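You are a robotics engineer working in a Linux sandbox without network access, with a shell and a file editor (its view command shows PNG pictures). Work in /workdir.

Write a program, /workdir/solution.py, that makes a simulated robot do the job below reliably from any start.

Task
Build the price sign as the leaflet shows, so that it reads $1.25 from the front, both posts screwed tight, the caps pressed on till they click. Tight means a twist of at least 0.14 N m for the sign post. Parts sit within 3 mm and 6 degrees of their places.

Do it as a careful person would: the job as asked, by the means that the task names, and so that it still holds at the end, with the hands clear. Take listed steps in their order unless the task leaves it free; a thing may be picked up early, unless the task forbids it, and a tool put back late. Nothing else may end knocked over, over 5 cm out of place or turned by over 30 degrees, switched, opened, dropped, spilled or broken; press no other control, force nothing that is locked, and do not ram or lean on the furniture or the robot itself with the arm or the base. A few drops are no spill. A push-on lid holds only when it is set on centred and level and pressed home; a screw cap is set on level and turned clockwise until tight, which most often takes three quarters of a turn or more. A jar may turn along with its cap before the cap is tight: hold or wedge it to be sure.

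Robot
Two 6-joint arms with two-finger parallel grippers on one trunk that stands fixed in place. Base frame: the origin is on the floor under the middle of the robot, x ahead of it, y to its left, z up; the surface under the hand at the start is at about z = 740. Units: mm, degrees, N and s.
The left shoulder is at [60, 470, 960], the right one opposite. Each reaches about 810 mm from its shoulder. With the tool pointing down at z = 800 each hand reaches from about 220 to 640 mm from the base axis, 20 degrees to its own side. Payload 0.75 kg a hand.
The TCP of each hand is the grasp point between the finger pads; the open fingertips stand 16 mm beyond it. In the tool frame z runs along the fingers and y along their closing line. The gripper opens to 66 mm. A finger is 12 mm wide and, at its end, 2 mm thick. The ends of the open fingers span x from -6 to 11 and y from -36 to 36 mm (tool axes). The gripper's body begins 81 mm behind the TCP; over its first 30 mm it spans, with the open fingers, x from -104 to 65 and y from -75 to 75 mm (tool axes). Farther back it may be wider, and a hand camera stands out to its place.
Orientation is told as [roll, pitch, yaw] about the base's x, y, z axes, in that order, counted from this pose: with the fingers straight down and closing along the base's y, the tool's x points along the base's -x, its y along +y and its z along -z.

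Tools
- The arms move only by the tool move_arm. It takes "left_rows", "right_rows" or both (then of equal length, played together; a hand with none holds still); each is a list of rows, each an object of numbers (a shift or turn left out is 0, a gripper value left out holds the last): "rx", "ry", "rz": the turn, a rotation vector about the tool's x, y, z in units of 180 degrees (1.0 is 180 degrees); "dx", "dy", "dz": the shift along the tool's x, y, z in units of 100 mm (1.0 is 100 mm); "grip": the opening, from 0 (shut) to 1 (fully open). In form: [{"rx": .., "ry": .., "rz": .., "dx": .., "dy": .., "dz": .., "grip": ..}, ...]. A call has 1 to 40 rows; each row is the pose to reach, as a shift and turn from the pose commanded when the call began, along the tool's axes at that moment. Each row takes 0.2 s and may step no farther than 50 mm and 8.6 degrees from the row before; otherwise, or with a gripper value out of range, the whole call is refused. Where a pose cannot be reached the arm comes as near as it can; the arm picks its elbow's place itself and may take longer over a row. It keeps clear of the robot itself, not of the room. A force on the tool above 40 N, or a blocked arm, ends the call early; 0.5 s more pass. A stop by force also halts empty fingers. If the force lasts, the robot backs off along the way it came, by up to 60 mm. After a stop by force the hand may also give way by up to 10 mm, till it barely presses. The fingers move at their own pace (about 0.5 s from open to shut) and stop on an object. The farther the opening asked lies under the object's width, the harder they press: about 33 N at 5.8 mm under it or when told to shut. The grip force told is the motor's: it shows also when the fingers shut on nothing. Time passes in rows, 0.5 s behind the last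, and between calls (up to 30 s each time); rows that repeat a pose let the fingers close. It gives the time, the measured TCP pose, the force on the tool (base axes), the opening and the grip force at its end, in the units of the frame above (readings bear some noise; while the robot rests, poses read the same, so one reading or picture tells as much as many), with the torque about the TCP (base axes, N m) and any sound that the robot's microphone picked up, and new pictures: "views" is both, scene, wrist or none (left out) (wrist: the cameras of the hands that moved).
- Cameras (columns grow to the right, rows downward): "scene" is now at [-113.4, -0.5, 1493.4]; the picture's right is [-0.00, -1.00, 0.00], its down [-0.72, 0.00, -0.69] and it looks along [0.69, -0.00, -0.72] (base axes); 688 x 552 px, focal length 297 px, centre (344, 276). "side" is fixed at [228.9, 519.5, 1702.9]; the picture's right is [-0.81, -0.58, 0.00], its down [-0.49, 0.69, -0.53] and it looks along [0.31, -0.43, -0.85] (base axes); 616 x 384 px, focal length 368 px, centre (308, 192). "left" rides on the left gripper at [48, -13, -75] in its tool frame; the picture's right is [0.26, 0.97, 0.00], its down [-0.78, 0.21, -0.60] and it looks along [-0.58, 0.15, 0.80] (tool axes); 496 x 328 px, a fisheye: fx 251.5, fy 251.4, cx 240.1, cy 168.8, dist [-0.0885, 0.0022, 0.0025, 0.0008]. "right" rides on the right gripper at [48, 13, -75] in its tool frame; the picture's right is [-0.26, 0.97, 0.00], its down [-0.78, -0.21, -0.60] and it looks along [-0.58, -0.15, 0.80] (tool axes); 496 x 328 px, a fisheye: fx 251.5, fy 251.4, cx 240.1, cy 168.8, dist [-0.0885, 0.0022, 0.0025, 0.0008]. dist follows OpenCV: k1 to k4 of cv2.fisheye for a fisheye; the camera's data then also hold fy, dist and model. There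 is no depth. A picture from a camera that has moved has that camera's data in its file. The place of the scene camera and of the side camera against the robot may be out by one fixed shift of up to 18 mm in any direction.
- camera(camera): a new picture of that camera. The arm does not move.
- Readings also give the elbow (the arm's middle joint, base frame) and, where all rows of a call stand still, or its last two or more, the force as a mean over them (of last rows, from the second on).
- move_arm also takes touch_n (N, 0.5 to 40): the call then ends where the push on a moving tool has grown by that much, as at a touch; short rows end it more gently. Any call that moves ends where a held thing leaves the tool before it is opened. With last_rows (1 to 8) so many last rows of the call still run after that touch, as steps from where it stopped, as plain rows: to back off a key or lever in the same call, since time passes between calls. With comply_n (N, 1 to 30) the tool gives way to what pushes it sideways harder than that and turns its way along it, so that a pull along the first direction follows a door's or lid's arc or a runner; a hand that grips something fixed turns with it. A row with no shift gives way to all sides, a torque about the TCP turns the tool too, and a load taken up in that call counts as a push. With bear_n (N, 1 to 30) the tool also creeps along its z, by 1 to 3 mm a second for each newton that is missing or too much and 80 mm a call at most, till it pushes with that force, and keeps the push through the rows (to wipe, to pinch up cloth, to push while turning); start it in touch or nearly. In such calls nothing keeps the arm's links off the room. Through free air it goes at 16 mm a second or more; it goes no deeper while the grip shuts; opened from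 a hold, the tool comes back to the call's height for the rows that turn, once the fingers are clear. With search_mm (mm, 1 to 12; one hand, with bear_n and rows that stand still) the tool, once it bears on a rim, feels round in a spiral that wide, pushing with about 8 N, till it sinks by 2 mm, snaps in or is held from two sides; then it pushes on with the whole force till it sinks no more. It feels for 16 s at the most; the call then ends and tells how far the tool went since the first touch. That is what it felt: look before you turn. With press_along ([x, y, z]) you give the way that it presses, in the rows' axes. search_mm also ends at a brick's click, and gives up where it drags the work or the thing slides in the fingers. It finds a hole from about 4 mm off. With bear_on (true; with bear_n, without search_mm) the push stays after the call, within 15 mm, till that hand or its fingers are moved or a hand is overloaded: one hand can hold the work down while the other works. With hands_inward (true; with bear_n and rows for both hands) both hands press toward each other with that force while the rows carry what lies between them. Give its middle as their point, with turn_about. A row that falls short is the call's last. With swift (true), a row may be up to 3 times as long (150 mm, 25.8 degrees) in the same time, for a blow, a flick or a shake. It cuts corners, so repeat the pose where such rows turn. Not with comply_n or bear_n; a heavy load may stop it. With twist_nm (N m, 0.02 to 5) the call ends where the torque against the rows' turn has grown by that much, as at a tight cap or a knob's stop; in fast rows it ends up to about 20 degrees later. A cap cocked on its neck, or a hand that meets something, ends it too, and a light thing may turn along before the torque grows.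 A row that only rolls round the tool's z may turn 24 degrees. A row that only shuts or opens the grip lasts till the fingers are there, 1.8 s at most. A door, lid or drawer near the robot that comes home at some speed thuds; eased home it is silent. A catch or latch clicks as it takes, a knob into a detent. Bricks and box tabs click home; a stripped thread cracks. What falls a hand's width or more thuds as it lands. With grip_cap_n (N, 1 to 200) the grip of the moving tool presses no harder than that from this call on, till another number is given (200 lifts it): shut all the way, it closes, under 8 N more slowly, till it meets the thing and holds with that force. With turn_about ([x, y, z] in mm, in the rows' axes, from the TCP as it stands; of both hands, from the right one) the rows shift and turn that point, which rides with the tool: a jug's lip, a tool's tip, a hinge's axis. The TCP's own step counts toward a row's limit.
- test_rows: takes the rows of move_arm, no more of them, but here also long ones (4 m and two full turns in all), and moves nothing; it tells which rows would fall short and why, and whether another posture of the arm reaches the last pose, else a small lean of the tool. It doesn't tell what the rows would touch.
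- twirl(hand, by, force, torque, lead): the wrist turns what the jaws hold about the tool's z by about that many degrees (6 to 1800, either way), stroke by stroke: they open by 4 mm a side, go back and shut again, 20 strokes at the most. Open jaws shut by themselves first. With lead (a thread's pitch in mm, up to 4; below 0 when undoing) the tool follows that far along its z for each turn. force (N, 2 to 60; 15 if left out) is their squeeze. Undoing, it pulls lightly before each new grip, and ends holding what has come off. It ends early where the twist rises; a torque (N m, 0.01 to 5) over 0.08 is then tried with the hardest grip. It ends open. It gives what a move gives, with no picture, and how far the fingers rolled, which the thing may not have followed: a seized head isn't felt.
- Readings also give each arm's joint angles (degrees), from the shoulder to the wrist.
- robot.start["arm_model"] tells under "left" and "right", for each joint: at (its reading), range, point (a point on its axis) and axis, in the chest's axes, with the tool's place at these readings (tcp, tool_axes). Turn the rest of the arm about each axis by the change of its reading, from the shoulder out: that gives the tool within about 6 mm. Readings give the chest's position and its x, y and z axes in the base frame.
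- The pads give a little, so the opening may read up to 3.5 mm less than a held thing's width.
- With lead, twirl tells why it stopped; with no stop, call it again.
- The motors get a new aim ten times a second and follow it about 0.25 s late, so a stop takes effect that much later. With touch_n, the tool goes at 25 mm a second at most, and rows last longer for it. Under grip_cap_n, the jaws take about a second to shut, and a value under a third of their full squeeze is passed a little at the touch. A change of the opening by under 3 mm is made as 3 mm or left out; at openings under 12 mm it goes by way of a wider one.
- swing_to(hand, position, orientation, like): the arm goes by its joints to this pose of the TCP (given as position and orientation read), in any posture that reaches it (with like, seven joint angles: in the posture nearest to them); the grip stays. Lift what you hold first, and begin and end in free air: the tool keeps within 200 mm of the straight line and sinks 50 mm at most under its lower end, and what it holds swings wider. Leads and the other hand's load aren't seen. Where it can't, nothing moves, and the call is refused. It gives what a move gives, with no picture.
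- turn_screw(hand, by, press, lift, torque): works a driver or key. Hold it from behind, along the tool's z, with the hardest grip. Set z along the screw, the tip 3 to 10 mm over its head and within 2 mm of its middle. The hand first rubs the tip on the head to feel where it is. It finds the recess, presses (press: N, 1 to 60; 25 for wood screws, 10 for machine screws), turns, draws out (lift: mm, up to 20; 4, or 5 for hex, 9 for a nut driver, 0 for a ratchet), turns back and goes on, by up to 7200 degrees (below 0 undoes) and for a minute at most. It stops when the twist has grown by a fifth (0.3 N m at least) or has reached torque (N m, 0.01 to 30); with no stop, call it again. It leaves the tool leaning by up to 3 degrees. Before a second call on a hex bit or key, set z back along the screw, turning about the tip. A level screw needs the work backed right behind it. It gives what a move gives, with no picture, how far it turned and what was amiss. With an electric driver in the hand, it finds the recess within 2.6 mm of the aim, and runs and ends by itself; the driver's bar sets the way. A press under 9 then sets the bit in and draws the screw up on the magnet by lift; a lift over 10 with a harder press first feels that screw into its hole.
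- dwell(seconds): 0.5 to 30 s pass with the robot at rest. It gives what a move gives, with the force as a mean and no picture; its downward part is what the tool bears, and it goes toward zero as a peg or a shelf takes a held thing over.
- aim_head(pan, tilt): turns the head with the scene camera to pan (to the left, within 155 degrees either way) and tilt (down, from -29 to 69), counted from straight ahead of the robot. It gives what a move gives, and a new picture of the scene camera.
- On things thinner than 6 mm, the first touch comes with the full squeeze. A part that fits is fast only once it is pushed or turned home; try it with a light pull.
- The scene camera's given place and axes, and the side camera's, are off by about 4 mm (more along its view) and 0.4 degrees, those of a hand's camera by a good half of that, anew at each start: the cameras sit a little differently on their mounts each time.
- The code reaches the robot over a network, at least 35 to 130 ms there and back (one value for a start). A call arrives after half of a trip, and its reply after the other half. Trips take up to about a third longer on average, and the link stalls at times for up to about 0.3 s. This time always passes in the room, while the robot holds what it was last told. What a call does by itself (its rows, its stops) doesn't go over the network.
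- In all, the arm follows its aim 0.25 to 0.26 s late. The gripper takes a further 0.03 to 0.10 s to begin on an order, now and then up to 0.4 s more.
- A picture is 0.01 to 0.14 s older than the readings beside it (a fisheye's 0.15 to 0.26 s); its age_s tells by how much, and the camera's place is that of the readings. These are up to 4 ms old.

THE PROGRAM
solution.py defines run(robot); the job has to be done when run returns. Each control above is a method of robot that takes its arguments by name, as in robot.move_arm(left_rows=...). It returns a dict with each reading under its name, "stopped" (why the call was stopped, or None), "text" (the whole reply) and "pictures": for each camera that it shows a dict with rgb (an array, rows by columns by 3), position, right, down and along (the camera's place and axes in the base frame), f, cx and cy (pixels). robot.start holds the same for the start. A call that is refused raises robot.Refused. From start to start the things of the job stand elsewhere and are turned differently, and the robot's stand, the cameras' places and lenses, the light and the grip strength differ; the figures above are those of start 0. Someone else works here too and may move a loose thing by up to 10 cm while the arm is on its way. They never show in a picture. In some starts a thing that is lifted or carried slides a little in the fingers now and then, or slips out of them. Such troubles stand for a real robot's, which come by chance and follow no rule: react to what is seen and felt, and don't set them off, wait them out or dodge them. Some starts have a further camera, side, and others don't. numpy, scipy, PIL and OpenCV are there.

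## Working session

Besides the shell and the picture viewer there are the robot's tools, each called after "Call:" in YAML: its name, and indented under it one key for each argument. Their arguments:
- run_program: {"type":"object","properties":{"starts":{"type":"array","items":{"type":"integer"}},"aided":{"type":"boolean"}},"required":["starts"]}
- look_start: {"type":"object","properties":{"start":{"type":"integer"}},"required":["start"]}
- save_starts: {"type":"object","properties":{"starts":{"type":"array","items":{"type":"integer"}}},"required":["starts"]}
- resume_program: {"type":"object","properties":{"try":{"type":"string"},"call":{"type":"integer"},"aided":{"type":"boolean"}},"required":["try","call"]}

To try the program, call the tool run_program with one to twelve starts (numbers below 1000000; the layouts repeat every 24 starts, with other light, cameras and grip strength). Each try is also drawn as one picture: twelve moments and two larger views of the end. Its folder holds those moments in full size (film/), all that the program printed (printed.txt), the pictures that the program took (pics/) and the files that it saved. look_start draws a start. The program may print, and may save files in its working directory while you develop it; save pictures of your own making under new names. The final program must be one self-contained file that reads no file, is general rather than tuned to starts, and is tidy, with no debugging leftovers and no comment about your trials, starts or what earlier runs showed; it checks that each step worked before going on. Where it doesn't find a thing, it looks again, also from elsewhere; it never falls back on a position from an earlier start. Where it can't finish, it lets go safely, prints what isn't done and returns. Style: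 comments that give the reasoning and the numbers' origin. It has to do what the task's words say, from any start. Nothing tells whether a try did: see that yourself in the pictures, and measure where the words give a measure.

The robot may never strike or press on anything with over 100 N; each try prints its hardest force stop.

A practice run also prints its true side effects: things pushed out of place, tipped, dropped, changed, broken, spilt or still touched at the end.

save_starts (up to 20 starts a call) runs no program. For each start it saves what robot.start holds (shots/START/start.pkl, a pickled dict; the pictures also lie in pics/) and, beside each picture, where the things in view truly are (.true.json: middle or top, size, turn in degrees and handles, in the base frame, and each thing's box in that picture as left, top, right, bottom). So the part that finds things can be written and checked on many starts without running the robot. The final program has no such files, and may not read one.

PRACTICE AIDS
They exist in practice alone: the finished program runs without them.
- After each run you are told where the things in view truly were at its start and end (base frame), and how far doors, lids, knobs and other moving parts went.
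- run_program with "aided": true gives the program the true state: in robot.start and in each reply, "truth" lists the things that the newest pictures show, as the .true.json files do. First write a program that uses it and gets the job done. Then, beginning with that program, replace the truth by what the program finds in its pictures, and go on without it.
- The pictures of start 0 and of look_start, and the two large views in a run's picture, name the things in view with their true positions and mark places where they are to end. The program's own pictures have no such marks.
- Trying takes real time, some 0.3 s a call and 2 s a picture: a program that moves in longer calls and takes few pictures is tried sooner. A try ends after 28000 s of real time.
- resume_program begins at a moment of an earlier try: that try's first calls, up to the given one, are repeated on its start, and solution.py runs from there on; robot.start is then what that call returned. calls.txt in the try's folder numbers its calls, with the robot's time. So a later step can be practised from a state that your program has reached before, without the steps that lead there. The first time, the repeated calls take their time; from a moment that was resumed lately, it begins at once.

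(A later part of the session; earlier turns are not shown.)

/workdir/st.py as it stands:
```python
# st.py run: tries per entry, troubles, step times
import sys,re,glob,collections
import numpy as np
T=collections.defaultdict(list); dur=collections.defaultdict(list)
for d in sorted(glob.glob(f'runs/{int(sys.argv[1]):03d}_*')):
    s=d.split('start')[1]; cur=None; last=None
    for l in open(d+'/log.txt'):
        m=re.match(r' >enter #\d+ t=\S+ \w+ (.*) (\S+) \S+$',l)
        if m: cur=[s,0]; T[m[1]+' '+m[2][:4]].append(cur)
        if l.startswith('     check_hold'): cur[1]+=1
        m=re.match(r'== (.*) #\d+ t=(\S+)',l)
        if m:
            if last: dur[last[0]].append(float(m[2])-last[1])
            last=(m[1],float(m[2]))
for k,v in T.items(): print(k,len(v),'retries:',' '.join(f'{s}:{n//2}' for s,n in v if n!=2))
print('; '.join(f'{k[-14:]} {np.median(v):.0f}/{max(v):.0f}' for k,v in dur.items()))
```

```bash
cd /workdir && cat src/k_site.py src/rec.py
```

```text
# ---------------------------------------------------------------------------
# Bringing the base to where both arms can work on it. It is too wide for the fingers,
# so it is slid over the table by its studs.
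# ---------------------------------------------------------------------------

# The left arm must stand upright over both studs, and the right one must face the slots.
SITE = (370.0, 135.0, -28.0)
STUDS = np.array([(-STUD_X, STUD_Y), (STUD_X, STUD_Y)])
BASE_HALF = np.array([132.0, 47.5])
FRICTION_RADIUS = 131.0  # the base rubs on its corners; this decides how it swings behind a stud
SLIDING_FORCE = 9.0
REGRIP_COST, CLEARING_COST = 200.0, 700.0  # in mm of sliding


def on_base(states, points):
    """Where points of the base lie for each of its states (x, y, yaw)."""
    c, s = np.cos(np.radians(states[:, 2:3])), np.sin(np.radians(states[:, 2:3]))
    x, y = np.asarray(points, float).T
    return np.stack([states[:, 0:1] + c * x - s * y, states[:, 1:2] + s * x + c * y], -1)


def from_base(states, points):
    """For each state of the base, how far each point lies from it."""
    c, s = np.cos(np.radians(states[:, 2:3])), np.sin(np.radians(states[:, 2:3]))
    x, y = points[:, 0] - states[:, 0:1], points[:, 1] - states[:, 1:2]
    return np.hypot(np.maximum(np.abs(c * x + s * y) - BASE_HALF[0], 0),
                    np.maximum(np.abs(c * y - s * x) - BASE_HALF[1], 0))


BASE_CORNERS = BASE_HALF * [(1, 1), (1, -1), (-1, -1), (-1, 1)]


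def site_reserve(states):
    """By how many mm a state of the base is within what the later steps need."""
    left = 572 - length(on_base(states, STUDS) - SHOULDER["left"][:2]).max(1)
    wrists = on_base(states, [(x, STUD_Y - 141) for x in SLOT_X[::4]])  # the right one's, pitched by 45 degrees
    right = 578 - length(wrists - SHOULDER["right"][:2]).max(1)
    deck = on_base(states, BASE_CORNERS)[..., 0].min(1) - 200
    return np.min([left, right, deck, 2 * (20 - np.abs(wrap(states[:, 2] - SITE[2])))], 0)


def slides():
    """Short pulls at either stud: the stud, the pull's length, and, in the base's frame,
    the base's step (x, y, yaw) and the force that it takes (x, y)."""
    found = []
    for stud, reach, angle in itertools.product((0, 1), (24.0, 9.0), np.radians(COMPASS)):
        across = np.array([-STUDS[stud, 1], STUDS[stud, 0]])
        pull = reach * np.array([np.cos(angle), np.sin(angle)])
        # Dry friction: the base turns by the pull's moment over the friction radius squared.
        force = np.linalg.solve(np.eye(2) + np.outer(across, across) / FRICTION_RADIUS ** 2, pull)
        yaw = np.degrees(across @ force / FRICTION_RADIUS ** 2)
        found.append((stud, reach, *(STUDS[stud] + pull - rot_z(yaw)[:2, :2] @ STUDS[stud]), yaw,
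                      *(SLIDING_FORCE * force / np.hypot(length(force), across @ force / FRICTION_RADIUS))))
    return np.array(found)


SLIDES = slides()


def plan_slide(start, fixed, loose, barred):
    """A* over the base's states. loose lists (points, berth, is tall) of things that can be cleared away;
    no stud can be taken near the points in barred. Gives the states, the slides between them,
    and the indices of the things in the way."""
    steps, first = SLIDES, np.array([start])
    berths = [min(berth, from_base(first, points).min() - 2) for points, berth, _ in loose]
    wall = min(12, from_base(first, fixed).min() - 2)
    deck = min(205, on_base(first, BASE_CORNERS)[..., 0].min() - 2)
    site = on_base(np.array([SITE]), STUDS)
    nodes = np.zeros((1000000, 9))  # x, y, yaw, stud, things hit (bits), cost, parent, is a goal, last slide
    nodes[0], count = (*start, -1, 0, 0, -1, 0, 0), 1
    cheapest = np.full((100, 100, 72, 2), np.inf)  # for cells of 10 mm and 5 degrees
    waiting, guesses = np.array([0]), np.zeros(1)
    while len(waiting) and count < len(nodes) - 300 * len(steps):
        order = np.argsort(guesses)
        now = min(300, np.sum(guesses <= guesses[order[0]] + 25))
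        batch, waiting, guesses = waiting[order[:now]], waiting[order[now:]], guesses[order[now:]]
        if nodes[batch, 7].any():
            way = [nodes[batch[nodes[batch, 7] > 0][0]]]
            while way[0][6] >= 0:
                way.insert(0, nodes[int(way[0][6])])
            way = np.array(way)
            return way[:, :3], steps[way[1:, 8].astype(int)], [i for i in range(len(loose)) if int(way[-1, 4]) >> i & 1]
        old, step = np.repeat(nodes[batch], len(steps), 0), np.tile(steps, (len(batch), 1))
        new = np.c_[on_base(nodes[batch], steps[:, 2:4]).reshape(-1, 2), old[:, 2] + step[:, 4], step[:, 0], old[:, 4:6],
                    np.repeat(batch, len(steps)), 0 * old[:, 0], np.tile(np.arange(len(steps)), len(batch))]
        held = np.where(step[:, :1] == 0, *on_base(new, STUDS).swapaxes(0, 1))
        reach = np.min([length(held - SHOULDER[hand][:2]) for hand in HANDS], 0)
        # The fingers have to be set anew for another stud, and also where the force takes another line.
        change = 1 - np.abs(np.sum(unit(step[:, 5:]) * unit(steps[old[:, 8].astype(int), 5:]), 1))
        new[:, 5] += (step[:, 1] * (1 + np.maximum(reach - 570, 0) / 60) + 2
                      + REGRIP_COST * np.where(old[:, 3] == step[:, 0], 0.6 * np.sqrt(np.abs(change)), 1))
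        cells = np.ravel_multi_index(np.round(new[:, :4] / (10, 10, 5, 1)).astype(int).T, cheapest.shape, "wrap")
        corners = on_base(new, BASE_CORNERS)[..., 0]
        keep = ((new[:, 5] < cheapest.flat[cells] - 10) & (reach < 700) & (held[:, 0] > 245) & (corners.min(1) > deck)
                & (corners.max(1) < 740))
        for point in barred:
            keep &= (old[:, 3] == step[:, 0]) | (length(held - point) > 60)
        keep[keep] = from_base(new[keep], fixed).min(1) > wall
        new, held, cells = new[keep], held[keep], cells[keep]
        studs, goal, hit = on_base(new, STUDS), site_reserve(new) > 9, new[:, 4].astype(int)
        for i, (points, berth, tall) in enumerate(loose):
            near = from_base(new, points).min(1) < np.where(goal, berth + 6, berths[i])
            if tall:  # in the way of the hand as well
                near |= np.where(goal, length(studs - points.mean(0)).min(1), length(held - points.mean(0))) < 80
            new[:, 5] += CLEARING_COST * (near & (hit >> i & 1 == 0))
            hit |= near.astype(int) << i
        new[:, 4], new[:, 7] = hit, goal
        order = np.argsort(new[:, 5])
        order = order[np.unique(cells[order], return_index=True)[1]]
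        order = order[new[order, 5] < cheapest.flat[cells[order]] - 10]
        cheapest.flat[cells[order]] = new[order, 5]
        new, fresh = new[order], count + np.arange(len(order))
        nodes[fresh], count = new, count + len(order)
        # A degree of turn takes about 4 mm of pull.
        ahead = np.maximum(1.3 * (length(studs[order] - site).max(1) - 25), 4.5 * (np.abs(wrap(new[:, 2] - SITE[2])) - 15))
        waiting, guesses = np.r_[waiting, fresh], np.r_[guesses, new[:, 5] + np.maximum(ahead, 0)]
    raise Stuck("the base has no way to its working place")


def thinned(points, cell=14.0):
    return points[np.unique(np.round(points / cell), axis=0, return_index=True)[1]]


class Siting(Handling):
    def place_base(self, base):
        barred, swept = [], footprint(base)
        for _ in range(30):
            loose = [body for body in self.bodies if body.parent is None and body.kind in GRIPS]
            if any(body.lost for body in (base, *loose)):
                raise Stuck("something is no longer where it was")
            things = [(thinned(footprint(body)), 24 if body.kind == "post" else 14, body.kind == "post") for body in loose]
            start = state_of(base.pose)
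            if site_reserve(start[None])[0] > 0:
                return
            fixed = thinned(np.vstack([footprint(body) for body in self.all("rack", "stand")]), 25)
            studs = on_base(start[None], STUDS)[0]
            if barred and all(length(stud - barred).min() < 36 for stud in studs):
                # Neither stud can be got at, and only the posts are tall enough to be the reason.
                barred = []
                self.clear_away(min(self.all("post"), key=lambda post: length(studs - post.pose[:2, 3]).min()), swept)
                continue
            states, steps, hit = plan_slide(start, fixed, things, barred)
            swept = thinned(on_base(states, base.shape.skin[:, :2]).reshape(-1, 2))
            if hit:
                self.clear_away(min((loose[i] for i in hit), key=lambda body: body.kind != "post"), swept)
            elif not self.pull(base, states, steps):
                barred.append(studs[int(steps[0, 0])])
        raise Stuck("the base does not come to its working place")

    def clear_away(self, part, swept):
        self.relocate(part, swept, (380, 400) if part.kind in ROUND else (300, -20))

    def stud_grip(self, base, places, steps):
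        """The (number of steps, arm, grip) that gets the base farthest."""
        options = []
        for arm, yaw, pitch in itertools.product(self.arms.values(), range(0, 360, 15), (0, 20, 35, 48)):
            grip = Grip((*STUDS[int(steps[0, 0])], 25.5 + pitch / 40), yaw, pitch, 9 + pitch / 30, 7.6, 24, pitch / 20)
            # Pulled along the pads rather than across them, the stud creeps by up to 13 % of the way.
            along = np.abs(steps[:, 5:] @ rot_z(yaw)[:2, 0]) / SLIDING_FORCE
            creep = np.cumsum(steps[:, 1] * 0.13 * np.maximum(along - 0.35, 0.03) / 0.55)
            path = [joints(arm.hand, places[0] @ grip.place)]
            for place in places[1:1 + np.sum(creep < 4)]:
                q = joints(arm.hand, place @ grip.place)
                if min(reserve(q), reserve(path[0])) < 4 or np.abs(q - path[-1]).max() > 45:
                    break
                path.append(q)
            if len(path) > 1:
                options.append((len(path) - grip.cost / 3 - creep[len(path) - 2] / 3 - abs(path[0][5]) / 300, path, arm, grip))
        best = (-99.0, 0, None, None)
        for score, path, arm, grip in sorted(options, key=lambda option: -option[0]):
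            if score > best[0] and self.ease_of_taking(arm, base, base.pose, grip) is not None:
                obstacles = self.obstacles(arm, [base], other_arm=False)
                free = np.argmax([self.room(arm, q, obstacles, 12, 8) < 10 for q in path[1:]] + [True])
                if free and score + 1 + free - len(path) > best[0]:
                    best = (score + 1 + free - len(path), free, arm, grip)
        return best[1:]

    def pull(self, base, states, steps):
        """Slides the base through as many of the states as one grip on a stud allows."""
        other = (steps[:, 0] != steps[0, 0]) | (np.abs(states[1:, 2] - states[0, 2]) > 75)
        steps = steps[:np.argmax(np.r_[other, True])]
        places = [standing(*state) for state in states[:len(steps) + 1]]
        count, arm, grip = self.stud_grip(base, places, steps)
        if arm is None:
            return False
        self.make_room(arm, [joints(arm.hand, place @ grip.place) for place in places[:count + 1]])
        self.close_in(arm, base, grip)
        self.clasp(arm, grip, "stud")
        seat, now = inverse(base.pose) @ arm.pose, base.pose @ inverse(places[0])
        effort, stopped = 1.0, None
        for i in list(range(count)) + [count - 1]:
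            goal = now @ places[i + 1] @ seat
            q, force = arm.aim(goal), places[i][:3, :2] @ steps[i, 5:]
            stopped = q is None or self.follow(arm, [q], 70, push=effort * force, free=False)
            if stopped:
                break
            # The force is only known roughly: go by how far the hand is left behind.
            strain = give(arm.hand, q, force) / np.sqrt(SOFTNESS)
            effort = np.clip(effort + 0.7 * ((q - arm.q) / np.sqrt(SOFTNESS)) @ strain / (strain @ strain), 0.3, 1.8)
        self.relax(arm)
        self.grip(arm, grip.opening)
        self.lay(base, standing(*state_of(arm.pose @ inverse(seat))), 8.0, 6.0)
        self.back_off(arm, 70)
        self.grip(arm, FULL_OPENING)
        self.confirm(base, arm)
        return True


# ---- development only ----
import pickle, zlib, time, traceback, os, base64, sys, io
np.set_printoptions(precision=2, suppress=True, linewidth=220)
LOG = open('log.txt', 'w')
def log(*a):
    print(*a, file=LOG); LOG.flush()
class TimeUp(Exception): pass
class Recorder:
    def __init__(s, robot, n=0, limit=1e9):
        s._r = robot; s.start = robot.start; s.Refused = robot.Refused; s.n = n; s.clock = 0; s.truth = {}; s.limit = limit
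        s.file = open('log.pk', 'wb'); s.keep('start', {}, robot.start)
    def keep(s, name, kw, r):
        r = dict(r)
        if r.get('pictures'): r['pictures'] = {k: dict(p, rgb=cv2.imencode('.png', np.asarray(p['rgb']), [cv2.IMWRITE_PNG_COMPRESSION, 1])[1]) for k, p in r['pictures'].items()}
        pickle.dump((name, kw, r, s.n), s.file); s.file.flush()
    def note(s, tag, data): pickle.dump(('note', tag, data, s.n), s.file)
    def __getattr__(s, name):
        f = getattr(s._r, name)
        def g(**kw):
            if s.clock > s.limit: raise TimeUp()
            s.n += 1
            try: r = f(**kw)
            except s.Refused as e: log(f'  #{s.n} REFUSED {name}', str(e)[:300]); s.n -= REFUSED_NOT_COUNTED; raise
            s.keep(name, kw, r); s.clock = r.get('clock', s.clock)
            if name == 'camera':
                for t in r.get('truth') or []: s.truth[t['name'], round(t['centre'][0] / 8), round(t['centre'][1] / 8)] = (s.n, t)
            opts = {k: v for k, v in kw.items() if not k.endswith('_rows') and k not in ('like', 'position', 'orientation', 'seconds', 'camera')}
            known = ('clock', 'left_', 'right_', 'chest', 'head pan', 'truth', 'left joints allow', 'right joints allow', 'taken', 'stops so far')
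            extra = ' / '.join(l for l in r['text'].split('\n') if not l.startswith(known))[:500]
            if r.get('stopped') or extra or (opts and name not in ('swing_to', 'aim_head')):
                h = kw.get('hand', 'left' if 'left_rows' in kw else 'right')
                log(f'  #{s.n} t={s.clock} {name} {h} {opts} -> p{r.get(h + "_position")} F{r.get(h + "_contact_force")} T{r.get(h + "_torque")} w{r.get(h + "_grip_width")} |', extra)
            return r
        return g
REFUSED_NOT_COUNTED = 0
def dev_draw(view, outlines, scale=2, gamma=0.7):
    im = (255 * (view.rgb[..., ::-1] / 255) ** gamma).astype(np.uint8)
    im = cv2.resize(im, None, fx=scale, fy=scale, interpolation=cv2.INTER_CUBIC)
    for o, good in outlines:
        if not len(o.pixels): continue
        ok = (o.weights * (np.abs(o.offsets) < 1.0)).max(1) > 0.15
        for p, g in zip(o.pixels, ok):
            cv2.circle(im, tuple(np.round(((p + .5) * scale - .5) * 16).astype(int)), 11, ((0, 255, 0) if g else (255, 0, 255)) if good else (255, 255, 0), -1, cv2.LINE_AA, 4)
    return im[::-1, ::-1] if view.dist is not None else im
def dev_state(job):
    return dict(arms={h: (a.q.copy(), a.opening, a.pose.copy(), a.camera.pose.copy()) for h, a in job.arms.items()},
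                bodies=[(b.kind, b.pose.copy(), b.lost, getattr(b.parent, 'hand', None) or (job.bodies.index(b.parent) if b.parent else None)) for b in job.bodies])
SHORT = {'tile rail': 'Trail', 'grooved rail': 'Grail', 'point tile': 'pt', 'header card': 'head', 'foot card': 'foot'}
def dev_pickle(job):
    ids = {id(v): ('g', k) for k, v in globals().items() if isinstance(v, type) and v.__module__ == Body.__module__}
    ids.update({id(v): ('s', k) for k, v in SHAPES.items()}); ids[id(job.robot)] = ('r', 0); ids[id(job.views)] = ('v', 0)
    class P(pickle.Pickler):
        def persistent_id(self, o): return ids.get(id(o))
    reply = job.reply; job.reply = {k: v for k, v in reply.items() if k != 'pictures'}
    f = io.BytesIO(); P(f).dump(job); job.reply = reply
    return f.getvalue()
def dev_dump(job, tag):
    os.makedirs('ck', exist_ok=True); r = job.robot
    open(f'ck/{r.n:04d}_{"".join(c if c.isalnum() else "_" for c in tag)}.pkl', 'wb').write(dev_pickle(job))
def dev_load(robot, blob):
    class U(pickle.Unpickler):
        def persistent_load(self, k): return globals()[k[1]] if k[0] == 'g' else SHAPES[k[1]] if k[0] == 's' else robot if k[0] == 'r' else []
    return U(io.BytesIO(blob)).load()
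def trace(cls, name, before=None, after=None):
    f = getattr(cls, name)
    def say(mark, self, g, *a, **k):
        try: log(f' {mark}{name} #{self.robot.n} t={self.robot.clock}', g(self, *a, **k))
        except Exception as e: log('trace failed', name, repr(e))
    def g(self, *a, **k):
        if before: say('>', self, before, *a, **k)
        out = f(self, *a, **k)
        if after: say('<', self, after, out, *a, **k)
        return out
    setattr(cls, name, g)
def truth_of(R, part, far=30):
    c = carry(part.pose, (part.shape.low + part.shape.high) / 2); key = part.kind.split()[-1]
    ts = [(n, t) for n, t in R.robot.truth.values() if length(np.array(t['centre']) - c) < far and t['name'].endswith(key)]
    if not ts: return f'est {c.round(1)}'
    n, t = max(ts, key=lambda x: (x[0], -length(np.array(x[1]['centre']) - c)))
    return f"est {c.round(1)} true@{n} {t['centre']} yaw {t['yaw']} tilt {t['tilt']}"
def f2(v): return '[' + ' '.join('%.2f' % x for x in np.ravel(v)) + ']'
def dev_patch():
    study0, picture0, enter0 = Room.study, Room.picture, Fitting.enter
    def study(self, view, camera):
        t = time.process_time(); r = self.robot; name = getattr(camera.parent, 'hand', 'scene'); n = getattr(view, 'n', r.n)
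        if KEEP_BELIEFS: r.note('before', (n, name, zlib.compress(dev_pickle(self), 1)))
        out = study0(self, view, camera)
        log(f'    look #{n} {name[0]}:', ', '.join(f'{SHORT.get(b.kind, b.kind)}{"*" * isinstance(b.parent, Arm)} {m.share:.2f}/{len(m.outline.pixels)} d{length(m.moved[:3]):.1f}' for b, m in out.items()))
        os.makedirs('dbg', exist_ok=True); cv2.imwrite(f'dbg/{n:04d}_{name}.jpg', dev_draw(view, [(m.outline, m.share >= SEEN) for m in out.values()]))
        r.note('look', (n, name, dev_state(self)))
        return out
    def picture(self, arm):
        v = picture0(self, arm); v.n = self.robot.n; return v
    def enter(self, arm, seat, rim, depth, *a):
        SEAT[:] = [seat]; log(f' >enter #{self.robot.n} t={self.robot.clock}', arm.hand, arm.held.kind, rim, depth)
        try: return enter0(self, arm, seat, rim, depth, *a)
        finally: SEAT.clear()
    Room.study, Room.picture, Fitting.enter = study, picture, enter
    def wrap_it(f, name):
        def g(self, a, *x, **k):
            out = f(self, a, *x, **k)
            if SEAT and a.held: log(f'     {name} #{self.robot.n}', f2(SEAT[0].miss(a.held)), 'sd', f2(np.sqrt(np.diag(self.belief.doubt(a.held, SEAT[0].parent)))[:3]) if name != 'slide' else '', 'F', self.reply[a.hand + '_contact_force'], 'w', a.opening)
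            return out
        return g
    for name, cls in (('slide', Rig), ('check_hold', Handling)): setattr(cls, name, wrap_it(getattr(cls, name), name))
    trace(Siting, 'pull', lambda R, b, st, sp: (int(sp[0, 0]), st[0], st[-1], len(st)), lambda R, o, b, st, sp: (o, state_of(b.pose)))
    trace(Finding, 'search', None, lambda R, o, b, v, c: (b.kind, o, truth_of(R, b) if o else ''))
    trace(Finding, 'peer', lambda R, p, *a: p)
    trace(Finding, 'read_tiles', None, lambda R, o, r: {k: (t.place[0, 3].round(), t.place[1, 3].round()) for k, t in o.items()})
    trace(Handling, 'take', lambda R, a, p, g: (a.hand, p.kind, g.point, g.yaw, g.pitch, truth_of(R, p)), lambda R, o, a, p, g: (a.opening, f2(gap(pose(), p.place @ g.place))))
    trace(Handling, 'set_down', lambda R, a, g, p: (a.hand, a.held.kind, state_of(p)))
    trace(Handling, 'clasp', None, lambda R, o, a, g, w: (w, a.opening, R.reply[a.hand + '_grasp_force']))
    trace(Building, 'roll', None, lambda R, o, a, to, **k: (round(to), a.q[5].round(1), o, a.pose[:3, 3], a.opening))
    trace(Building, 'foot_grip', None, lambda R, o, p: (o[0].hand, o[1].yaw, o[1].pitch, truth_of(R, p), dict((k.kind, round(v)) for k, v in R.turned.items() if k is p)))
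    trace(Fitting, 'watch', None, lambda R, o, w, t, p: (R.other(w).pose[:3, 3] - p, R.other(w).pose[:3, 2]))
    trace(Fitting, 'is_home', None, lambda R, o, p, s: (p.kind, o, f2(s.miss(p)), truth_of(R, p)))
    trace(Fitting, 'press', lambda R, a, f: (a.hand, f, a.pose[:3, 3], R.reply[a.hand + '_contact_force']), lambda R, o, a, f: (o, a.pose[:3, 3]))
    trace(Fitting, 'press_on', lambda R, p, x, f: (p.kind, x, f))
    trace(Rig, 'relax', lambda R, a: (a.hand, a.q, 'F', R.reply[a.hand + '_contact_force'], 'T', R.reply[a.hand + '_torque'], 'w', a.opening))
    trace(Rig, 'anchor', lambda R, a: (a.hand, a.q), lambda R, o, a: a.q)
    trace(Job, 'get_clear', lambda R: [(b.kind, b.pose[:3, 3].round()) for b in R.bodies if b.lost])
SEAT, KEEP_BELIEFS, RESUME = [], True, None
def dev_main(limit=1400, tries=3, skip=(), last=None):
    def run(robot):
        global TRIES, print
        TRIES = tries; dev_patch(); r = Recorder(robot, RESUME[0] if RESUME else 0, limit); report = []; say = print
        def print(*a, file=None):
            if file: return say(*a, file=file)
            e = sys.exc_info()[1]; where = ' '.join(f.name for f in traceback.extract_tb(e.__traceback__)[1:] if f.name != 'g') if e else ''
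            log(f'!! #{r.n} t={r.clock}', *a, '@', where); report.append(' '.join(map(str, a))[:90])
        try:
            R = dev_load(r, RESUME[1]) if RESUME else Job(r)
            for i, (name, step) in enumerate(R.steps()):
                if i < getattr(R, 'dev_step', 0) or any(s in name for s in skip): continue
                R.dev_step = i; dev_dump(R, name); log(f'== {name} #{r.n} t={r.clock} cpu={time.process_time():.0f}')
                if not R.attempt(name, step):
                    report.append('FAILED ' + name); log('FAILED', name)
                    if i < 4 or any(a.held for a in R.arms.values()): break
                if last and last in name: break
            log(f'== finish #{r.n} t={r.clock}'); R.finish()
            for b in R.bodies: log('   end', b.kind, f2(gap(R.base.pose, b.pose)), truth_of(R, b))
        except Exception as e: log(traceback.format_exc()); report.append('EXC ' + repr(e)[:100])
        say(f't={r.clock}', '; '.join(report))
    return run
```

```bash
cd /workdir && ls; ls runs; cat ex8.py; python st.py 016 2>&1 | tail -40
```

```text
bundle.pkl
bundle.py
bundle2.py
capfit.pkl
caplooks.pkl
dev.py
ed.py
ex1.py
ex2.py
ex3.py
ex4.py
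ex5.py
ex6.py
ex7.py
ex8.py
exlib.py
faces.pkl
lay.py
lg.py
looks13.pkl
mk.py
mock.py
mockall.sh
mounts.pkl
mv13.pkl
mv16.pkl
pics
pulls.pkl
refine.py
rp.py
runs
shots
solution.py
src
st.py
start0
t1.py
t10.py
t11.py
t12.py
t13.py
t14.py
t15.py
t16.py
t17.py
t18.py
t19.py
t2.py
t20.py
t21.py
t22.py
t23.py
t24.py
t25.py
t26.py
t27.py
t28.py
t29.py
t3.py
t30.py
t31.py
t32.py
t33.py
t34.py
t35.py
t36.py
t37.py
t38.py
t39.py
t4.py
t40.py
t41.py
t42.py
t43.py
t44.py
t45.py
t46.py
t47.py
t48.py
t5.py
t6.py
t7.py
t8.py
t9.py
tile.py
tj.py
v
views.pkl
zoom.py
003_start0
004_start5
005_start13
005_start17
005_start23
005_start9
006_start13
006_start5
007_start5
008_start5
009_start5
010_start0
010_start11
010_start18
010_start2
011_start0
012_start0
013_start0
013_start10
013_start11
013_start14
013_start2
013_start23
014_start1
014_start9
015_start100
015_start101
015_start102
015_start103
015_start104
015_start105
015_start106
015_start107
015_start96
015_start97
015_start98
015_start99
016_start24
016_start25
016_start27
016_start30
016_start32
016_start34
016_start36
016_start38
016_start41
016_start42
016_start45
016_start47
017_start41
def run(robot):
    r = Recorder(robot); R = Rig(r); L, Q = R.left, R.right; out = []
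    R.swing(L, joints('left', pose((420, 200, 1000), tool_axes(-30)))); R.swing(Q, joints('right', pose((400, -200, 1000), tool_axes(60, 40))))
    def go(tag, *offs):
        rows = {}
        for a in (L, Q):
            Ts = [shifted(a.command, np.array(o, float)) for o in offs]; rows[a.hand + '_rows'] = [row_of(a.command, T) for T in Ts]; a.command = Ts[-1]
        R.call('move_arm', **rows); keep(tag)
    def keep(tag): out.append((tag, r.clock, [(a.q.copy(), joints(a.hand, a.command), read_pose(R.reply, a.hand), a.command, R.reply[a.hand + '_joint angles'], R.reply[a.hand + '_contact_force']) for a in (L, Q)]))
    keep('0')
    for i in range(10): go('same', (0, 0, 0))
    for i in range(4): R.call('dwell', seconds=0.7); keep('dwell')
    for i in range(5): go('same8', *[(0, 0, 0)] * 8)
    for i in range(10): go('fast', (0, 0, 25), (0, 0, 25), (0, 0, 0))
    for i in range(6): go('slow', (0, 0, 25), (0, 0, 25), *[(0, 0, z) for z in (12, 6, 4, 3, 2, 1.5, 1, .5, 0)])
    for i in range(20): go('down', (0, 0, -0.4))
    for i in range(20): go('side', (0, 0.5, 0))
    for i in range(8): go('tiny', (0, 0.02, 0))
    pickle.dump(out, open('out.pkl', 'wb'))
post 13.8 24 retries: 41:2 47:2
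tile rail 106. 12 retries: 
tile rail 74.0 12 retries: 
tile 14.0 47 retries: 25:3 27:2 27:2 30:3 30:2 32:2 32:2 34:2 34:2 36:5 41:3 41:10 45:2 45:4 47:2
point tile 14.0 11 retries: 45:6
grooved rail 32.0 11 retries: 34:10 34:10 41:2
cap 10.0 7 retries: 24:10 24:2 34:4 34:3 38:7
header card 11.0 3 retries: 24:2 38:0
ding the parts 57/75; e within reach 97/193; the right post 140/176;  the left post 110/124; the right post 81/183;  the left post 48/131; the tile rail 98/127; l within reach 35/43; the tile '$' 52/73; the tile '1' 44/92; the tile '.' 45/128; the tile '2' 43/118; the tile '5' 50/167; e grooved rail 64/275; the right cap 27/200; the left cap 80/81; he header card 64/64
```

```bash
cd /workdir && cat lg.py; cat src/a_geom.py | sed -n 1,164p
```

```text
# lg.py run start from [to] [-l looks] [-m moves] [-xREGEX drop] [-kREGEX keep]
import sys,re,glob
a=[x for x in sys.argv[1:] if x[0]!='-']; o=[x for x in sys.argv[1:] if x[0]=='-']
on=False
for l in open(f'runs/{int(a[0]):03d}_start{a[1]}/log.txt'):
    l=l.rstrip()
    if l.startswith('=='):
        if on and (len(a)<4 or a[3] in l): break
        on=on or a[2] in l
    if not on: continue
    l=re.sub(r'stops so far: \d+(, the hardest at \d+ N)?( / )?','',l); l=re.sub(r'np\.float64|array|\'','',l); l=re.sub(r' +',' ',l).replace('; the commanded pose is now the measured one','').replace('( ','(').replace('[ ','[').replace(' ,',',')
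    if re.match(r' #\d+ .* (\{\}|\{hand: \w+\}) .*\|\s*$',l) and '-m' not in o: continue
    if 'look #' in l and '-l' not in o: continue
    if re.match(r' [<>](relax|anchor)',l) and '-r' not in o: continue
    if any(x[1]=='x' and re.search(x[2:],l) for x in o): continue
    if any(x[1]=='k' for x in o) and not any(x[1]=='k' and re.search(x[2:],l) for x in o): continue
    print(l[:230])
import collections
import functools
import itertools

import cv2
import numpy as np
from scipy.spatial import ConvexHull, cKDTree
from scipy.spatial.transform import Rotation

# ---------------------------------------------------------------------------
# Poses and the arms' kinematics. Lengths are mm, angles degrees, poses 4 x 4.
# ---------------------------------------------------------------------------

HANDS = ("left", "right")
OTHER = {"left": "right", "right": "left"}
TABLE = 740.0
DOWN = np.diag([-1.0, 1.0, -1.0])  # the tool's axes at orientation [0, 0, 0]
UP = np.array([0.0, 0.0, 1.0])

# Link lengths: robot.start["arm_model"] turned back to zero readings.
SHOULDER = {"left": np.array([60.0, 470.0, 960.0]), "right": np.array([60.0, -470.0, 960.0])}
ROLL_SIGN = {"left": -1.0, "right": 1.0}
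UPPER_ARM = np.array([59.6, 0.0, 300.0])
FOREARM = 300.0
WRIST_TO_TCP = 199.8


def rot_x(a):
    c, s = np.cos(np.radians(a)), np.sin(np.radians(a))
    return np.array([[1, 0, 0], [0, c, -s], [0, s, c]])


def rot_y(a):
    c, s = np.cos(np.radians(a)), np.sin(np.radians(a))
    return np.array([[c, 0, s], [0, 1, 0], [-s, 0, c]])


def rot_z(a):
    c, s = np.cos(np.radians(a)), np.sin(np.radians(a))
    return np.array([[c, -s, 0], [s, c, 0], [0, 0, 1]])


def turn(vector):
    return cv2.Rodrigues(np.radians(np.asarray(vector, float)))[0]


def turn_of(R):
    skew = np.array([R[2, 1] - R[1, 2], R[0, 2] - R[2, 0], R[1, 0] - R[0, 1]]) / 2
    sine, cosine = np.linalg.norm(skew), (np.trace(R) - 1) / 2
    if cosine < -0.9:
        return Rotation.from_matrix(R).as_rotvec(degrees=True)
    return np.degrees(skew * (np.arctan2(sine, cosine) / sine if sine > 1e-9 else 1.0))


def pose(p=(0, 0, 0), R=None):
    T = np.eye(4)
    T[:3, 3] = p
    if R is not None:
        T[:3, :3] = R
    return T


def nudge(x):
    """The pose of a shift x[:3] and a turn x[3:]."""
    return pose(x[:3], turn(x[3:]))


def gap(A, B):
    """Shift and turn from A to B, in A's axes."""
    D = inverse(A) @ B
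    return np.r_[D[:3, 3], turn_of(D[:3, :3])]


def inverse(T):
    return pose(-T[:3, :3].T @ T[:3, 3], T[:3, :3].T)


def carry(T, points):
    return np.asarray(points, float) @ T[:3, :3].T + T[:3, 3]


def shifted(T, by):
    return pose(T[:3, 3] + by, T[:3, :3])


def between(A, B, share):
    return A @ nudge(gap(A, B) * share)


def standing(x, y, yaw=0.0, z=TABLE):
    return pose((x, y, z), rot_z(yaw))


def yaw_of(T):
    return np.degrees(np.arctan2(T[1, 0], T[0, 0]))


def lean_of(T):
    return np.degrees(np.arccos(np.clip(T[2, 2], -1, 1)))


def wrap(angle, period=360.0):
    return (angle + period / 2) % period - period / 2


def unit(v):
    v = np.asarray(v, float)
    return v / np.maximum(np.linalg.norm(v, axis=-1, keepdims=True), 1e-12)


def length(v):
    return np.linalg.norm(v, axis=-1)


def tool_axes(yaw=0.0, pitch=0.0):
    """Fingers down and turned by yaw, then tipped about their closing line to point along yaw."""
    return rot_z(yaw) @ rot_y(-pitch) @ DOWN


def links(hand, q):
    """The poses of the upper arm, the forearm and the tool at the six joint angles q."""
    s = ROLL_SIGN[hand]
    upper = pose(SHOULDER[hand], rot_z(s * q[0]) @ rot_y(q[1]))
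    fore = upper @ pose(UPPER_ARM, rot_y(q[2]) @ rot_z(s * q[3]))
    return upper, fore, fore @ pose(UP * FOREARM, rot_y(q[4]) @ rot_z(s * q[5])) @ pose(UP * WRIST_TO_TCP)


def forward(hand, q):
    return links(hand, q)[2]


def jacobian(hand, q):
    """The tool's shift and turn, in its own axes, for a degree of each joint."""
    s, (upper, fore, tool) = ROLL_SIGN[hand], links(hand, q)
    wrist = carry(fore, UP * FOREARM)
    axes = np.array([s * UP, upper[:3, 1], upper[:3, 1], s * fore[:3, 2], fore[:3, 1], s * tool[:3, 2]])
    levers = tool[:3, 3] - np.array([upper[:3, 3], upper[:3, 3], fore[:3, 3], wrist, wrist, wrist])
    return np.c_[np.radians(np.cross(axes, levers)) @ tool[:3, :3], axes @ tool[:3, :3]].T


def joints(hand, T):
    """Joint angles for a tool pose (elbow up, wrist bent down), or None beyond reach."""
    s = ROLL_SIGN[hand]
    w = T[:3, 3] - T[:3, 2] * WRIST_TO_TCP - SHOULDER[hand]
    upper, crank = length(UPPER_ARM), np.arctan2(UPPER_ARM[0], UPPER_ARM[2])
    cosine = (w @ w - upper ** 2 - FOREARM ** 2) / (2 * upper * FOREARM)
    if abs(cosine) >= 1:
        return None
    bend = np.arccos(cosine)
    swing = np.degrees(np.arctan2(w[1], w[0]))
    shoulder = np.degrees(np.arctan2(np.hypot(w[0], w[1]), w[2]) - crank
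                          - np.arctan2(FOREARM * np.sin(bend), upper + FOREARM * cosine))
    elbow = np.degrees(bend + crank)
    M = (rot_z(swing) @ rot_y(shoulder + elbow)).T @ T[:3, :3]
    return np.array([s * swing, shoulder, elbow, s * np.degrees(np.arctan2(M[1, 2], M[0, 2])),
                     np.degrees(np.arccos(np.clip(M[2, 2], -1, 1))),
                     s * np.degrees(np.arctan2(M[2, 1], -M[2, 0]))])


def read_pose(reply, hand):
    R = Rotation.from_euler("xyz", reply[hand + "_orientation"], degrees=True).as_matrix() @ DOWN
    return pose(reply[hand + "_position"], R)
```

```bash
cd /workdir && python lg.py 16 36 "tile '\$'" "tile '5'" | cut -c1-150 | head -70
```

```text
== the tile $ #526 t=807.6 cpu=108
 >take #526 t=807.6 (right, tile, ([0., 0., 66.]), 90, 44, est [583.2 -267.8 779.7] true@526 [588.0, -266.0, 780.0] yaw -90.0 tilt 0)
 <clasp #536 t=821.2 (tile, 34.8, 32.5)
 <take #539 t=823.8 (34.8, [0.14 0.07 -0.69 0.20 -0.62 -0.16])
 <watch #542 t=838.4 (([-25.38, 90.94, 64.98]), ([0.22, -0.85, -0.47]))
 >enter #546 t=843.0 right tile 14.0 6
 check_hold #549 [-3.59 -2.22 28.55 -0.36 0.65 0.53] sd [0.29 0.23 0.20] F [-0.1, 1.8, 3.9] w 34.8
 slide #550 [-1.75 -0.71 23.83 0.16 4.44 0.09] sd F [5.1, 21.8, -2.0] w 34.8
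 slide #551 [-1.19 -1.49 17.88 -0.27 4.36 0.24] sd F [-3.6, -13.7, 2.0] w 34.8
 slide #552 [-0.75 1.08 19.30 0.43 4.20 0.09] sd F [-0.6, -0.7, 3.2] w 34.8
 slide #553 [-0.94 1.90 13.40 0.69 3.89 0.22] sd F [-1.3, -1.6, 5.8] w 34.8
 check_hold #556 [0.08 0.16 8.97 -0.04 3.58 0.17] sd [0.25 0.31 0.20] F [0.8, 2.0, 3.5] w 34.8
 <is_home #562 t=856.7 (tile, np.True_, [-0.37 -0.04 0.48 0.00 0.08 0.12], est [287.3 202.2 837.8] true@562 [291.0, 203.0, 838.0] yaw -39.0 tilt 1)
== the tile 1 #562 t=856.7 cpu=114
 >take #562 t=856.7 (right, tile, ([0., 0., 66.]), 90, 44, est [648.5 -294.4 811. ] true@562 [653.0, -292.0, 812.0] yaw -90.0 tilt 0)
 <clasp #574 t=873.1 (tile, 34.8, 32.9)
 <take #577 t=875.8 (34.8, [1.97 0.03 -1.24 -0.38 -1.50 0.54])
 <watch #579 t=884.8 (([-59.72, 106.27, 105.71]), ([0.39, -0.67, -0.63]))
 >enter #583 t=889.5 right tile 14.0 6
 check_hold #586 [1.52 -2.01 20.31 -1.26 -0.03 -0.47] sd [0.24 0.19 0.18] F [-0.5, -2.7, 2.3] w 34.8
 slide #587 [0.22 0.46 19.60 0.07 3.76 -0.12] sd F [6.4, 20.0, -3.0] w 34.8
 slide #588 [-0.04 0.92 10.30 0.11 4.19 -0.11] sd F [-0.5, -0.1, 3.9] w 34.8
 check_hold #591 [-0.16 -0.05 8.21 -0.46 4.17 -0.12] sd [0.24 0.30 0.17] F [-0.3, -2.1, 3.7] w 34.8
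 <is_home #597 t=902.5 (tile, np.True_, [-0.16 0.07 0.49 2.01 0.22 -0.13], est [318.2 175.2 837.6] true@597 [322.0, 176.0, 838.0] yaw -39.0 tilt 3)
== the tile . #597 t=902.5 cpu=120
 >take #597 t=902.5 (right, point tile, ([0., 0., 66.]), 90, 32, est [583.7 -320.8 779.2] true@597 [588.0, -318.0, 780.0] yaw -90.0 tilt 0)
 <clasp #609 t=919.0 (point tile, 18.8, 33.4)
 <take #612 t=921.6 (18.8, [0.03 0.01 0.63 0.56 0.36 -0.14])
 <watch #614 t=931.9 (([-30.23, 119.23, 102.1 ]), ([0.2, -0.74, -0.64]))
 >enter #618 t=935.5 right point tile 14.0 6
 check_hold #621 [0.24 3.17 33.05 2.02 0.54 0.28] sd [0.22 0.21 0.21] F [-1.9, -5.0, 2.6] w 18.8
 slide #622 [-0.34 -3.17 16.77 -0.41 3.89 0.67] sd F [2.4, 6.4, 3.5] w 18.8
 slide #623 [1.10 -0.76 18.16 -0.09 3.77 0.22] sd F [-8.1, -18.5, -0.9] w 18.8
 slide #624 [0.80 -0.40 17.66 -0.09 3.86 0.28] sd F [-7.4, -15.3, 0.4] w 18.8
 slide #625 [-0.23 -0.01 9.28 -0.14 4.19 -0.11] sd F [1.4, 3.9, 3.5] w 18.8
 check_hold #628 [-0.26 -0.62 8.22 -1.14 4.06 -0.24] sd [0.22 0.36 0.22] F [1.5, 3.0, 3.1] w 18.8
 <is_home #634 t=950.8 (point tile, np.True_, [-0.42 -0.06 -0.49 -1.39 -0.05 -0.43], est [344.9 156.5 836.9] true@634 [349.0, 158.0, 838.0] yaw -39.0 
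== the tile 2 #634 t=950.8 cpu=128
 >take #634 t=950.8 (right, tile, ([0., 0., 66.]), 90, 38, est [648.2 -190.2 811.6] true@634 [653.0, -188.0, 812.0] yaw -90.0 tilt 0)
 <clasp #643 t=964.2 (tile, 34.8, 32.9)
 <take #646 t=966.8 (34.8, [-0.08 0.14 -1.59 0.49 -0.67 -0.14])
 <watch #647 t=972.9 (([-57.51, 140.48, 98.87]), ([0.2, -0.74, -0.65]))
 >enter #651 t=978.2 right tile 14.0 6
 check_hold #654 [0.33 0.18 23.47 -0.22 -0.22 -0.00] sd [0.20 0.18 0.17] F [1.2, 2.4, 3.7] w 34.8
 slide #655 [-0.19 -0.35 20.13 -0.14 3.96 0.11] sd F [7.2, 13.7, -3.0] w 34.8
 slide #656 [-0.53 0.67 9.07 0.16 4.09 0.26] sd F [1.5, 3.3, 3.0] w 34.8
 check_hold #659 [-0.87 0.28 7.79 -0.50 4.22 0.17] sd [0.21 0.35 0.18] F [0.4, 2.5, 3.6] w 34.8
 <is_home #665 t=991.7 (tile, np.True_, [-0.37 -0.08 -0.68 -1.82 -0.03 -0.50], est [370.3 135.9 837. ] true@665 [375.0, 136.0, 838.0] yaw -40.0 tilt 0
```

```bash
cd /workdir && python lg.py 16 34 "the grooved rail" "cap" | cut -c1-150 | sed -n 1,200p | tail -n +1 | awk 'NR<12 || /enter/ || (NR>150)' | head -60; grep -h -m3 "heard" runs/016_start24/log.txt | cut -c1-260
```

```text
== bringing the grooved rail within reach #330 t=496.8 cpu=91
 >take #330 t=496.8 (right, grooved rail, ([0., 0., 11.]), 0, 0, est [513.6 -205.2 751.1] true@330 [512.0, -204.0, 751.0] yaw -92.0 tilt 0)
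 <clasp #340 t=509.9 (grooved rail, 21.6, 32.4)
 <take #343 t=512.5 (21.6, [-0.36 0.26 -0.17 1.12 -0.05 -0.13])
 >set_down #343 t=512.5 (right, grooved rail, ([320., -40., -45.]))
== the tile $ #353 t=533.1 cpu=95
 >take #353 t=533.1 (right, tile, ([0., 0., 66.]), 90, 32, est [589.2 -216.9 779.7] true@353 [588.0, -216.0, 780.0] yaw -90.0 tilt 0)
 <clasp #362 t=544.7 (tile, 34.8, 32.4)
 <take #365 t=547.3 (34.8, [0.58 -0.01 0.81 0.27 0.08 0.18])
 <watch #367 t=557.2 (([-106.06, 61.32, 101.32]), ([0.66, -0.38, -0.64]))
 >enter #371 t=560.7 right tile 14.0 6
 >enter #417 t=610.5 right tile 14.0 6
 >enter #451 t=655.9 right point tile 14.0 6
 >enter #485 t=709.0 right tile 14.0 6
 >enter #529 t=758.5 right tile 14.0 6
 >enter #594 t=860.9 left grooved rail 32.0 5
 slide #671 [0.47 -0.19 39.92 -0.22 0.18 0.48] sd F [2.1, -0.5, -5.5] w 21.6
 check_hold #674 [0.42 -0.34 40.43 -0.29 0.09 0.41] sd [9.58 9.58 3.09] F [1.1, -0.6, -6.5] w 21.6
 slide #675 [-0.26 0.74 36.17 -0.00 0.01 -0.37] sd F [-0.4, 0.6, 4.1] w 21.6
 slide #676 [0.74 -0.62 36.23 -0.09 0.01 -0.21] sd F [-2.6, 4.0, 0.2] w 21.6
 slide #677 [-0.54 1.27 33.10 0.10 0.01 -0.03] sd F [0.7, -1.9, 4.1] w 21.6
 slide #678 [0.54 0.85 33.00 0.11 -0.19 -0.52] sd F [-2.3, 3.4, 10.5] w 21.6
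 check_hold #681 [0.45 0.98 32.80 0.36 0.44 -0.62] sd [9.21 9.20 3.11] F [-3.3, 5.1, 12.2] w 21.6
 slide #682 [-0.14 0.60 39.77 -0.01 0.31 -0.16] sd F [1.6, -1.4, -6.4] w 21.6
 check_hold #685 [0.23 0.35 40.29 0.01 0.17 -0.13] sd [9.57 9.57 3.09] F [0.7, -1.5, -6.9] w 21.6
 slide #686 [0.62 -0.32 37.55 -0.36 0.04 0.27] sd F [0.5, -1.6, 1.8] w 21.6
 slide #687 [0.79 0.70 36.04 -0.07 0.04 0.58] sd F [-3.2, 3.0, 2.8] w 21.6
 slide #688 [0.86 -0.14 35.53 -0.08 0.04 -0.01] sd F [-1.9, 1.4, 3.2] w 21.6
 slide #689 [3.22 -1.58 34.15 -0.28 -0.80 -0.22] sd F [-2.5, 0.8, 15.4] w 21.6
 check_hold #692 [2.74 -1.42 34.03 -0.34 1.07 -0.11] sd [9.27 9.27 3.08] F [-1.5, -0.4, 16.3] w 21.6
 slide #693 [0.73 -0.39 39.06 -0.18 0.18 0.02] sd F [7.4, -7.6, -2.9] w 21.6
 check_hold #696 [0.67 -0.40 39.14 -0.21 0.22 -0.17] sd [9.51 9.51 3.08] F [5.9, -7.6, -2.9] w 21.6
 slide #697 [-1.58 0.10 36.42 -0.03 0.12 0.10] sd F [5.7, -9.1, -2.4] w 21.6
 slide #698 [0.72 -1.74 33.91 -0.43 -0.72 0.14] sd F [-2.8, 2.8, 14.3] w 21.6
 check_hold #701 [0.27 -1.79 34.04 -0.23 0.94 0.02] sd [9.26 9.27 3.08] F [-2.5, 2.3, 14.2] w 21.6
 slide #702 [-0.75 -0.22 39.57 -0.15 0.02 0.16] sd F [6.1, -8.1, -3.6] w 21.6
 check_hold #705 [-0.89 -0.33 39.59 -0.01 0.12 0.06] sd [9.54 9.53 3.08] F [6.0, -8.0, -2.3] w 21.6
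!! #705 t=941.4 the grooved rail: the grooved rail does not go in @ hang_rail enter enter
 >get_clear #705 t=941.4 [(base, ([353., 115., 741.]))]
 <search #709 t=944.6 (base, False, )
 <search #709 t=944.6 (base, False, )
 <search #712 t=956.5 (base, True, est [353.9 121.3 754.5] true@712 [356.0, 120.0, 755.0] yaw -11.0 tilt 0)
 >peer #712 t=956.5 [353.9 121.31 740. ]
 >take #715 t=962.8 (left, grooved rail, ([0., 0., 11.]), 0, 15, est [258.9 433.2 1032.6] true@715 [261.0, 431.0, 1029.0] yaw 177.0 tilt 24)
 <take #717 t=964.5 (21.6, [-2.93 -0.78 3.07 -1.26 9.01 0.48])
 <watch #720 t=978.1 (([-55.74, -54.81, 87.68]), ([0.54, 0.55, -0.64]))
 >enter #724 t=981.4 left grooved rail 32.0 5
 check_hold #727 [1.28 1.26 37.29 0.47 -0.32 0.03] sd [0.42 0.26 0.26] F [-0.1, -0.4, 2.2] w 21.6
 slide #728 [-0.26 0.13 35.30 0.23 0.20 0.16] sd F [-2.9, 3.3, 1.1] w 21.6
 slide #729 [0.02 -0.95 35.20 -0.13 -0.03 -0.32] sd F [5.4, -8.8, -1.6] w 21.6
 slide #730 [0.88 -0.28 35.60 -0.11 -0.32 0.16] sd F [3.2, -3.4, -3.6] w 21.6
 slide #731 [0.52 -0.40 29.91 -0.22 -0.13 -0.18] sd F [-2.2, 2.5, 6.0] w 21.6
 check_hold #734 [-0.46 -0.95 30.28 -0.54 0.32 0.06] sd [0.41 0.26 0.25] F [-1.8, 2.9, 7.7] w 21.6
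 slide #735 [-0.68 -0.09 38.84 -0.06 0.15 -0.16] sd F [2.1, -2.4, -6.5] w 21.6
 check_hold #738 [-1.17 -0.45 39.86 0.10 0.23 0.11] sd [0.41 0.26 0.25] F [2.1, -0.7, -5.8] w 21.6
 slide #739 [-0.47 -1.26 37.14 0.10 0.05 -0.10] sd F [0.0, -1.2, 2.8] w 21.6
 slide #740 [0.15 -0.82 36.13 0.10 0.05 -0.10] sd F [-0.2, -0.3, 2.5] w 21.6
 slide #741 [-0.08 -0.69 35.32 0.01 0.04 -0.04] sd F [-0.4, -1.3, 2.5] w 21.6
 slide #742 [-0.01 -0.80 31.27 -0.23 -0.26 -0.10] sd F [-3.9, 1.4, 13.9] w 21.6
 check_hold #745 [0.05 -0.92 30.88 -0.50 0.23 -0.21] sd [0.40 0.26 0.24] F [-4.1, 0.9, 14.0] w 21.6
  #734 t=1078.7 move_arm left {} -> p[473.9, 114.4, 909.3] F[0.7, -0.3, 16.8] T[-0.33, -0.23, -0.13] w18.6 | heard: snap
  #815 t=1170.1 move_arm left {} -> p[268.1, 195.8, 911.5] F[6.0, -6.2, 30.7] T[0.13, 0.19, 0.04] w19.0 | heard: snap / stops so far: 1, the hardest at 40 N
```

```bash
cd /workdir && grep -l "search_mm" *.py; grep -h "search_mm\|bear_n" runs/*/log.txt | cut -c1-330 | head -12; cat t47.py | head -60
```

```text
ex2.py
  #49 t=76.0 move_arm {'bear_n': 8, 'search_mm': 4} -> p[376.0, 233.4, 847.8] o[1.9, -0.3, -90.7] F[14.9, -11.1, 6.4] T[0.09, 0.36, -0.01] w11.8 | left joints allow a turn about the tool's z of: [120.0, -220.0] / the left tool went since the first touch: [-0.5, 0.3, -1.4]
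from dev import *; exec(source()); import re
from scipy.optimize import minimize_scalar
P=[]
for d in sorted(glob.glob('runs/016_*')):
    t=open(d+'/log.txt').read()
    ps=[(int(m[1]),int(m[2]),int(m[3]),int(m[4])) for m in re.finditer(r">pull #(\d+) t=\S+ \((\d)(?:(?!>pull).)*?<clasp #(\d+)(?:(?!>pull).)*?<pull #(\d+)",t,re.S)]
    if not ps: continue
    rec={}; looks={}
    for name,kw,r,n in stream(d):
        if n>ps[-1][3]+1: break
        if name=='note' and kw=='look': looks[n]=[b[1] for b in r[2]['bodies'] if b[0]=='base'][0]
        elif name=='move_arm': rec[n]=('left' if 'left_rows' in kw else 'right',r)
    for a,stud,c,e in ps:
        h=rec[c][0]; path=[read_pose(rec[n][1],h) for n in range(c,e) if n in rec and rec[n][1][h+'_grip_width']<9]
        s0=state_of(looks[max(n for n in looks if n<=c)]); s1=state_of(looks[e]) if e in looks else None
        if s1 is not None: P.append((d[-2:],a,stud,np.array([carry(T,(3,0,10))[:2] for T in path]),wrap(yaw_of(path[-1])-yaw_of(path[0])),s0,s1))
pickle.dump(P,open('pulls.pkl','wb'))
C=BASE_HALF*[(1,1),(1,-1),(-1,-1),(-1,1)]
def sim(p,rho):
    _,_,stud,path,_,s0,s1=p; yaw=s0[2]; S=STUDS[stud]
    for a,b in zip(path,path[1:]):
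        for k in range(6):
            v=rot_z(-yaw)[:2,:2]@(b-a)/6; across=np.array([-S[1],S[0]])
            if rho: w=across@v/(rho**2+S@S)
            else: w=minimize_scalar(lambda w: length(v+w*((C-S)[:,::-1]*(-1,1))).sum(),bounds=(-.2,.2),method='bounded',options=dict(xatol=1e-7)).x
            yaw+=np.degrees(w)
    return wrap(yaw-s1[2])
for p in P: print(p[0],p[1],p[2],'way %3.0f turn %4.0f hand %4.0f'%(length(np.diff(p[3],axis=0)).sum(),wrap(p[6][2]-p[5][2]),p[4]),' err',np.array([sim(p,r) for r in (90,110,130,150,0)]).round(0))
```

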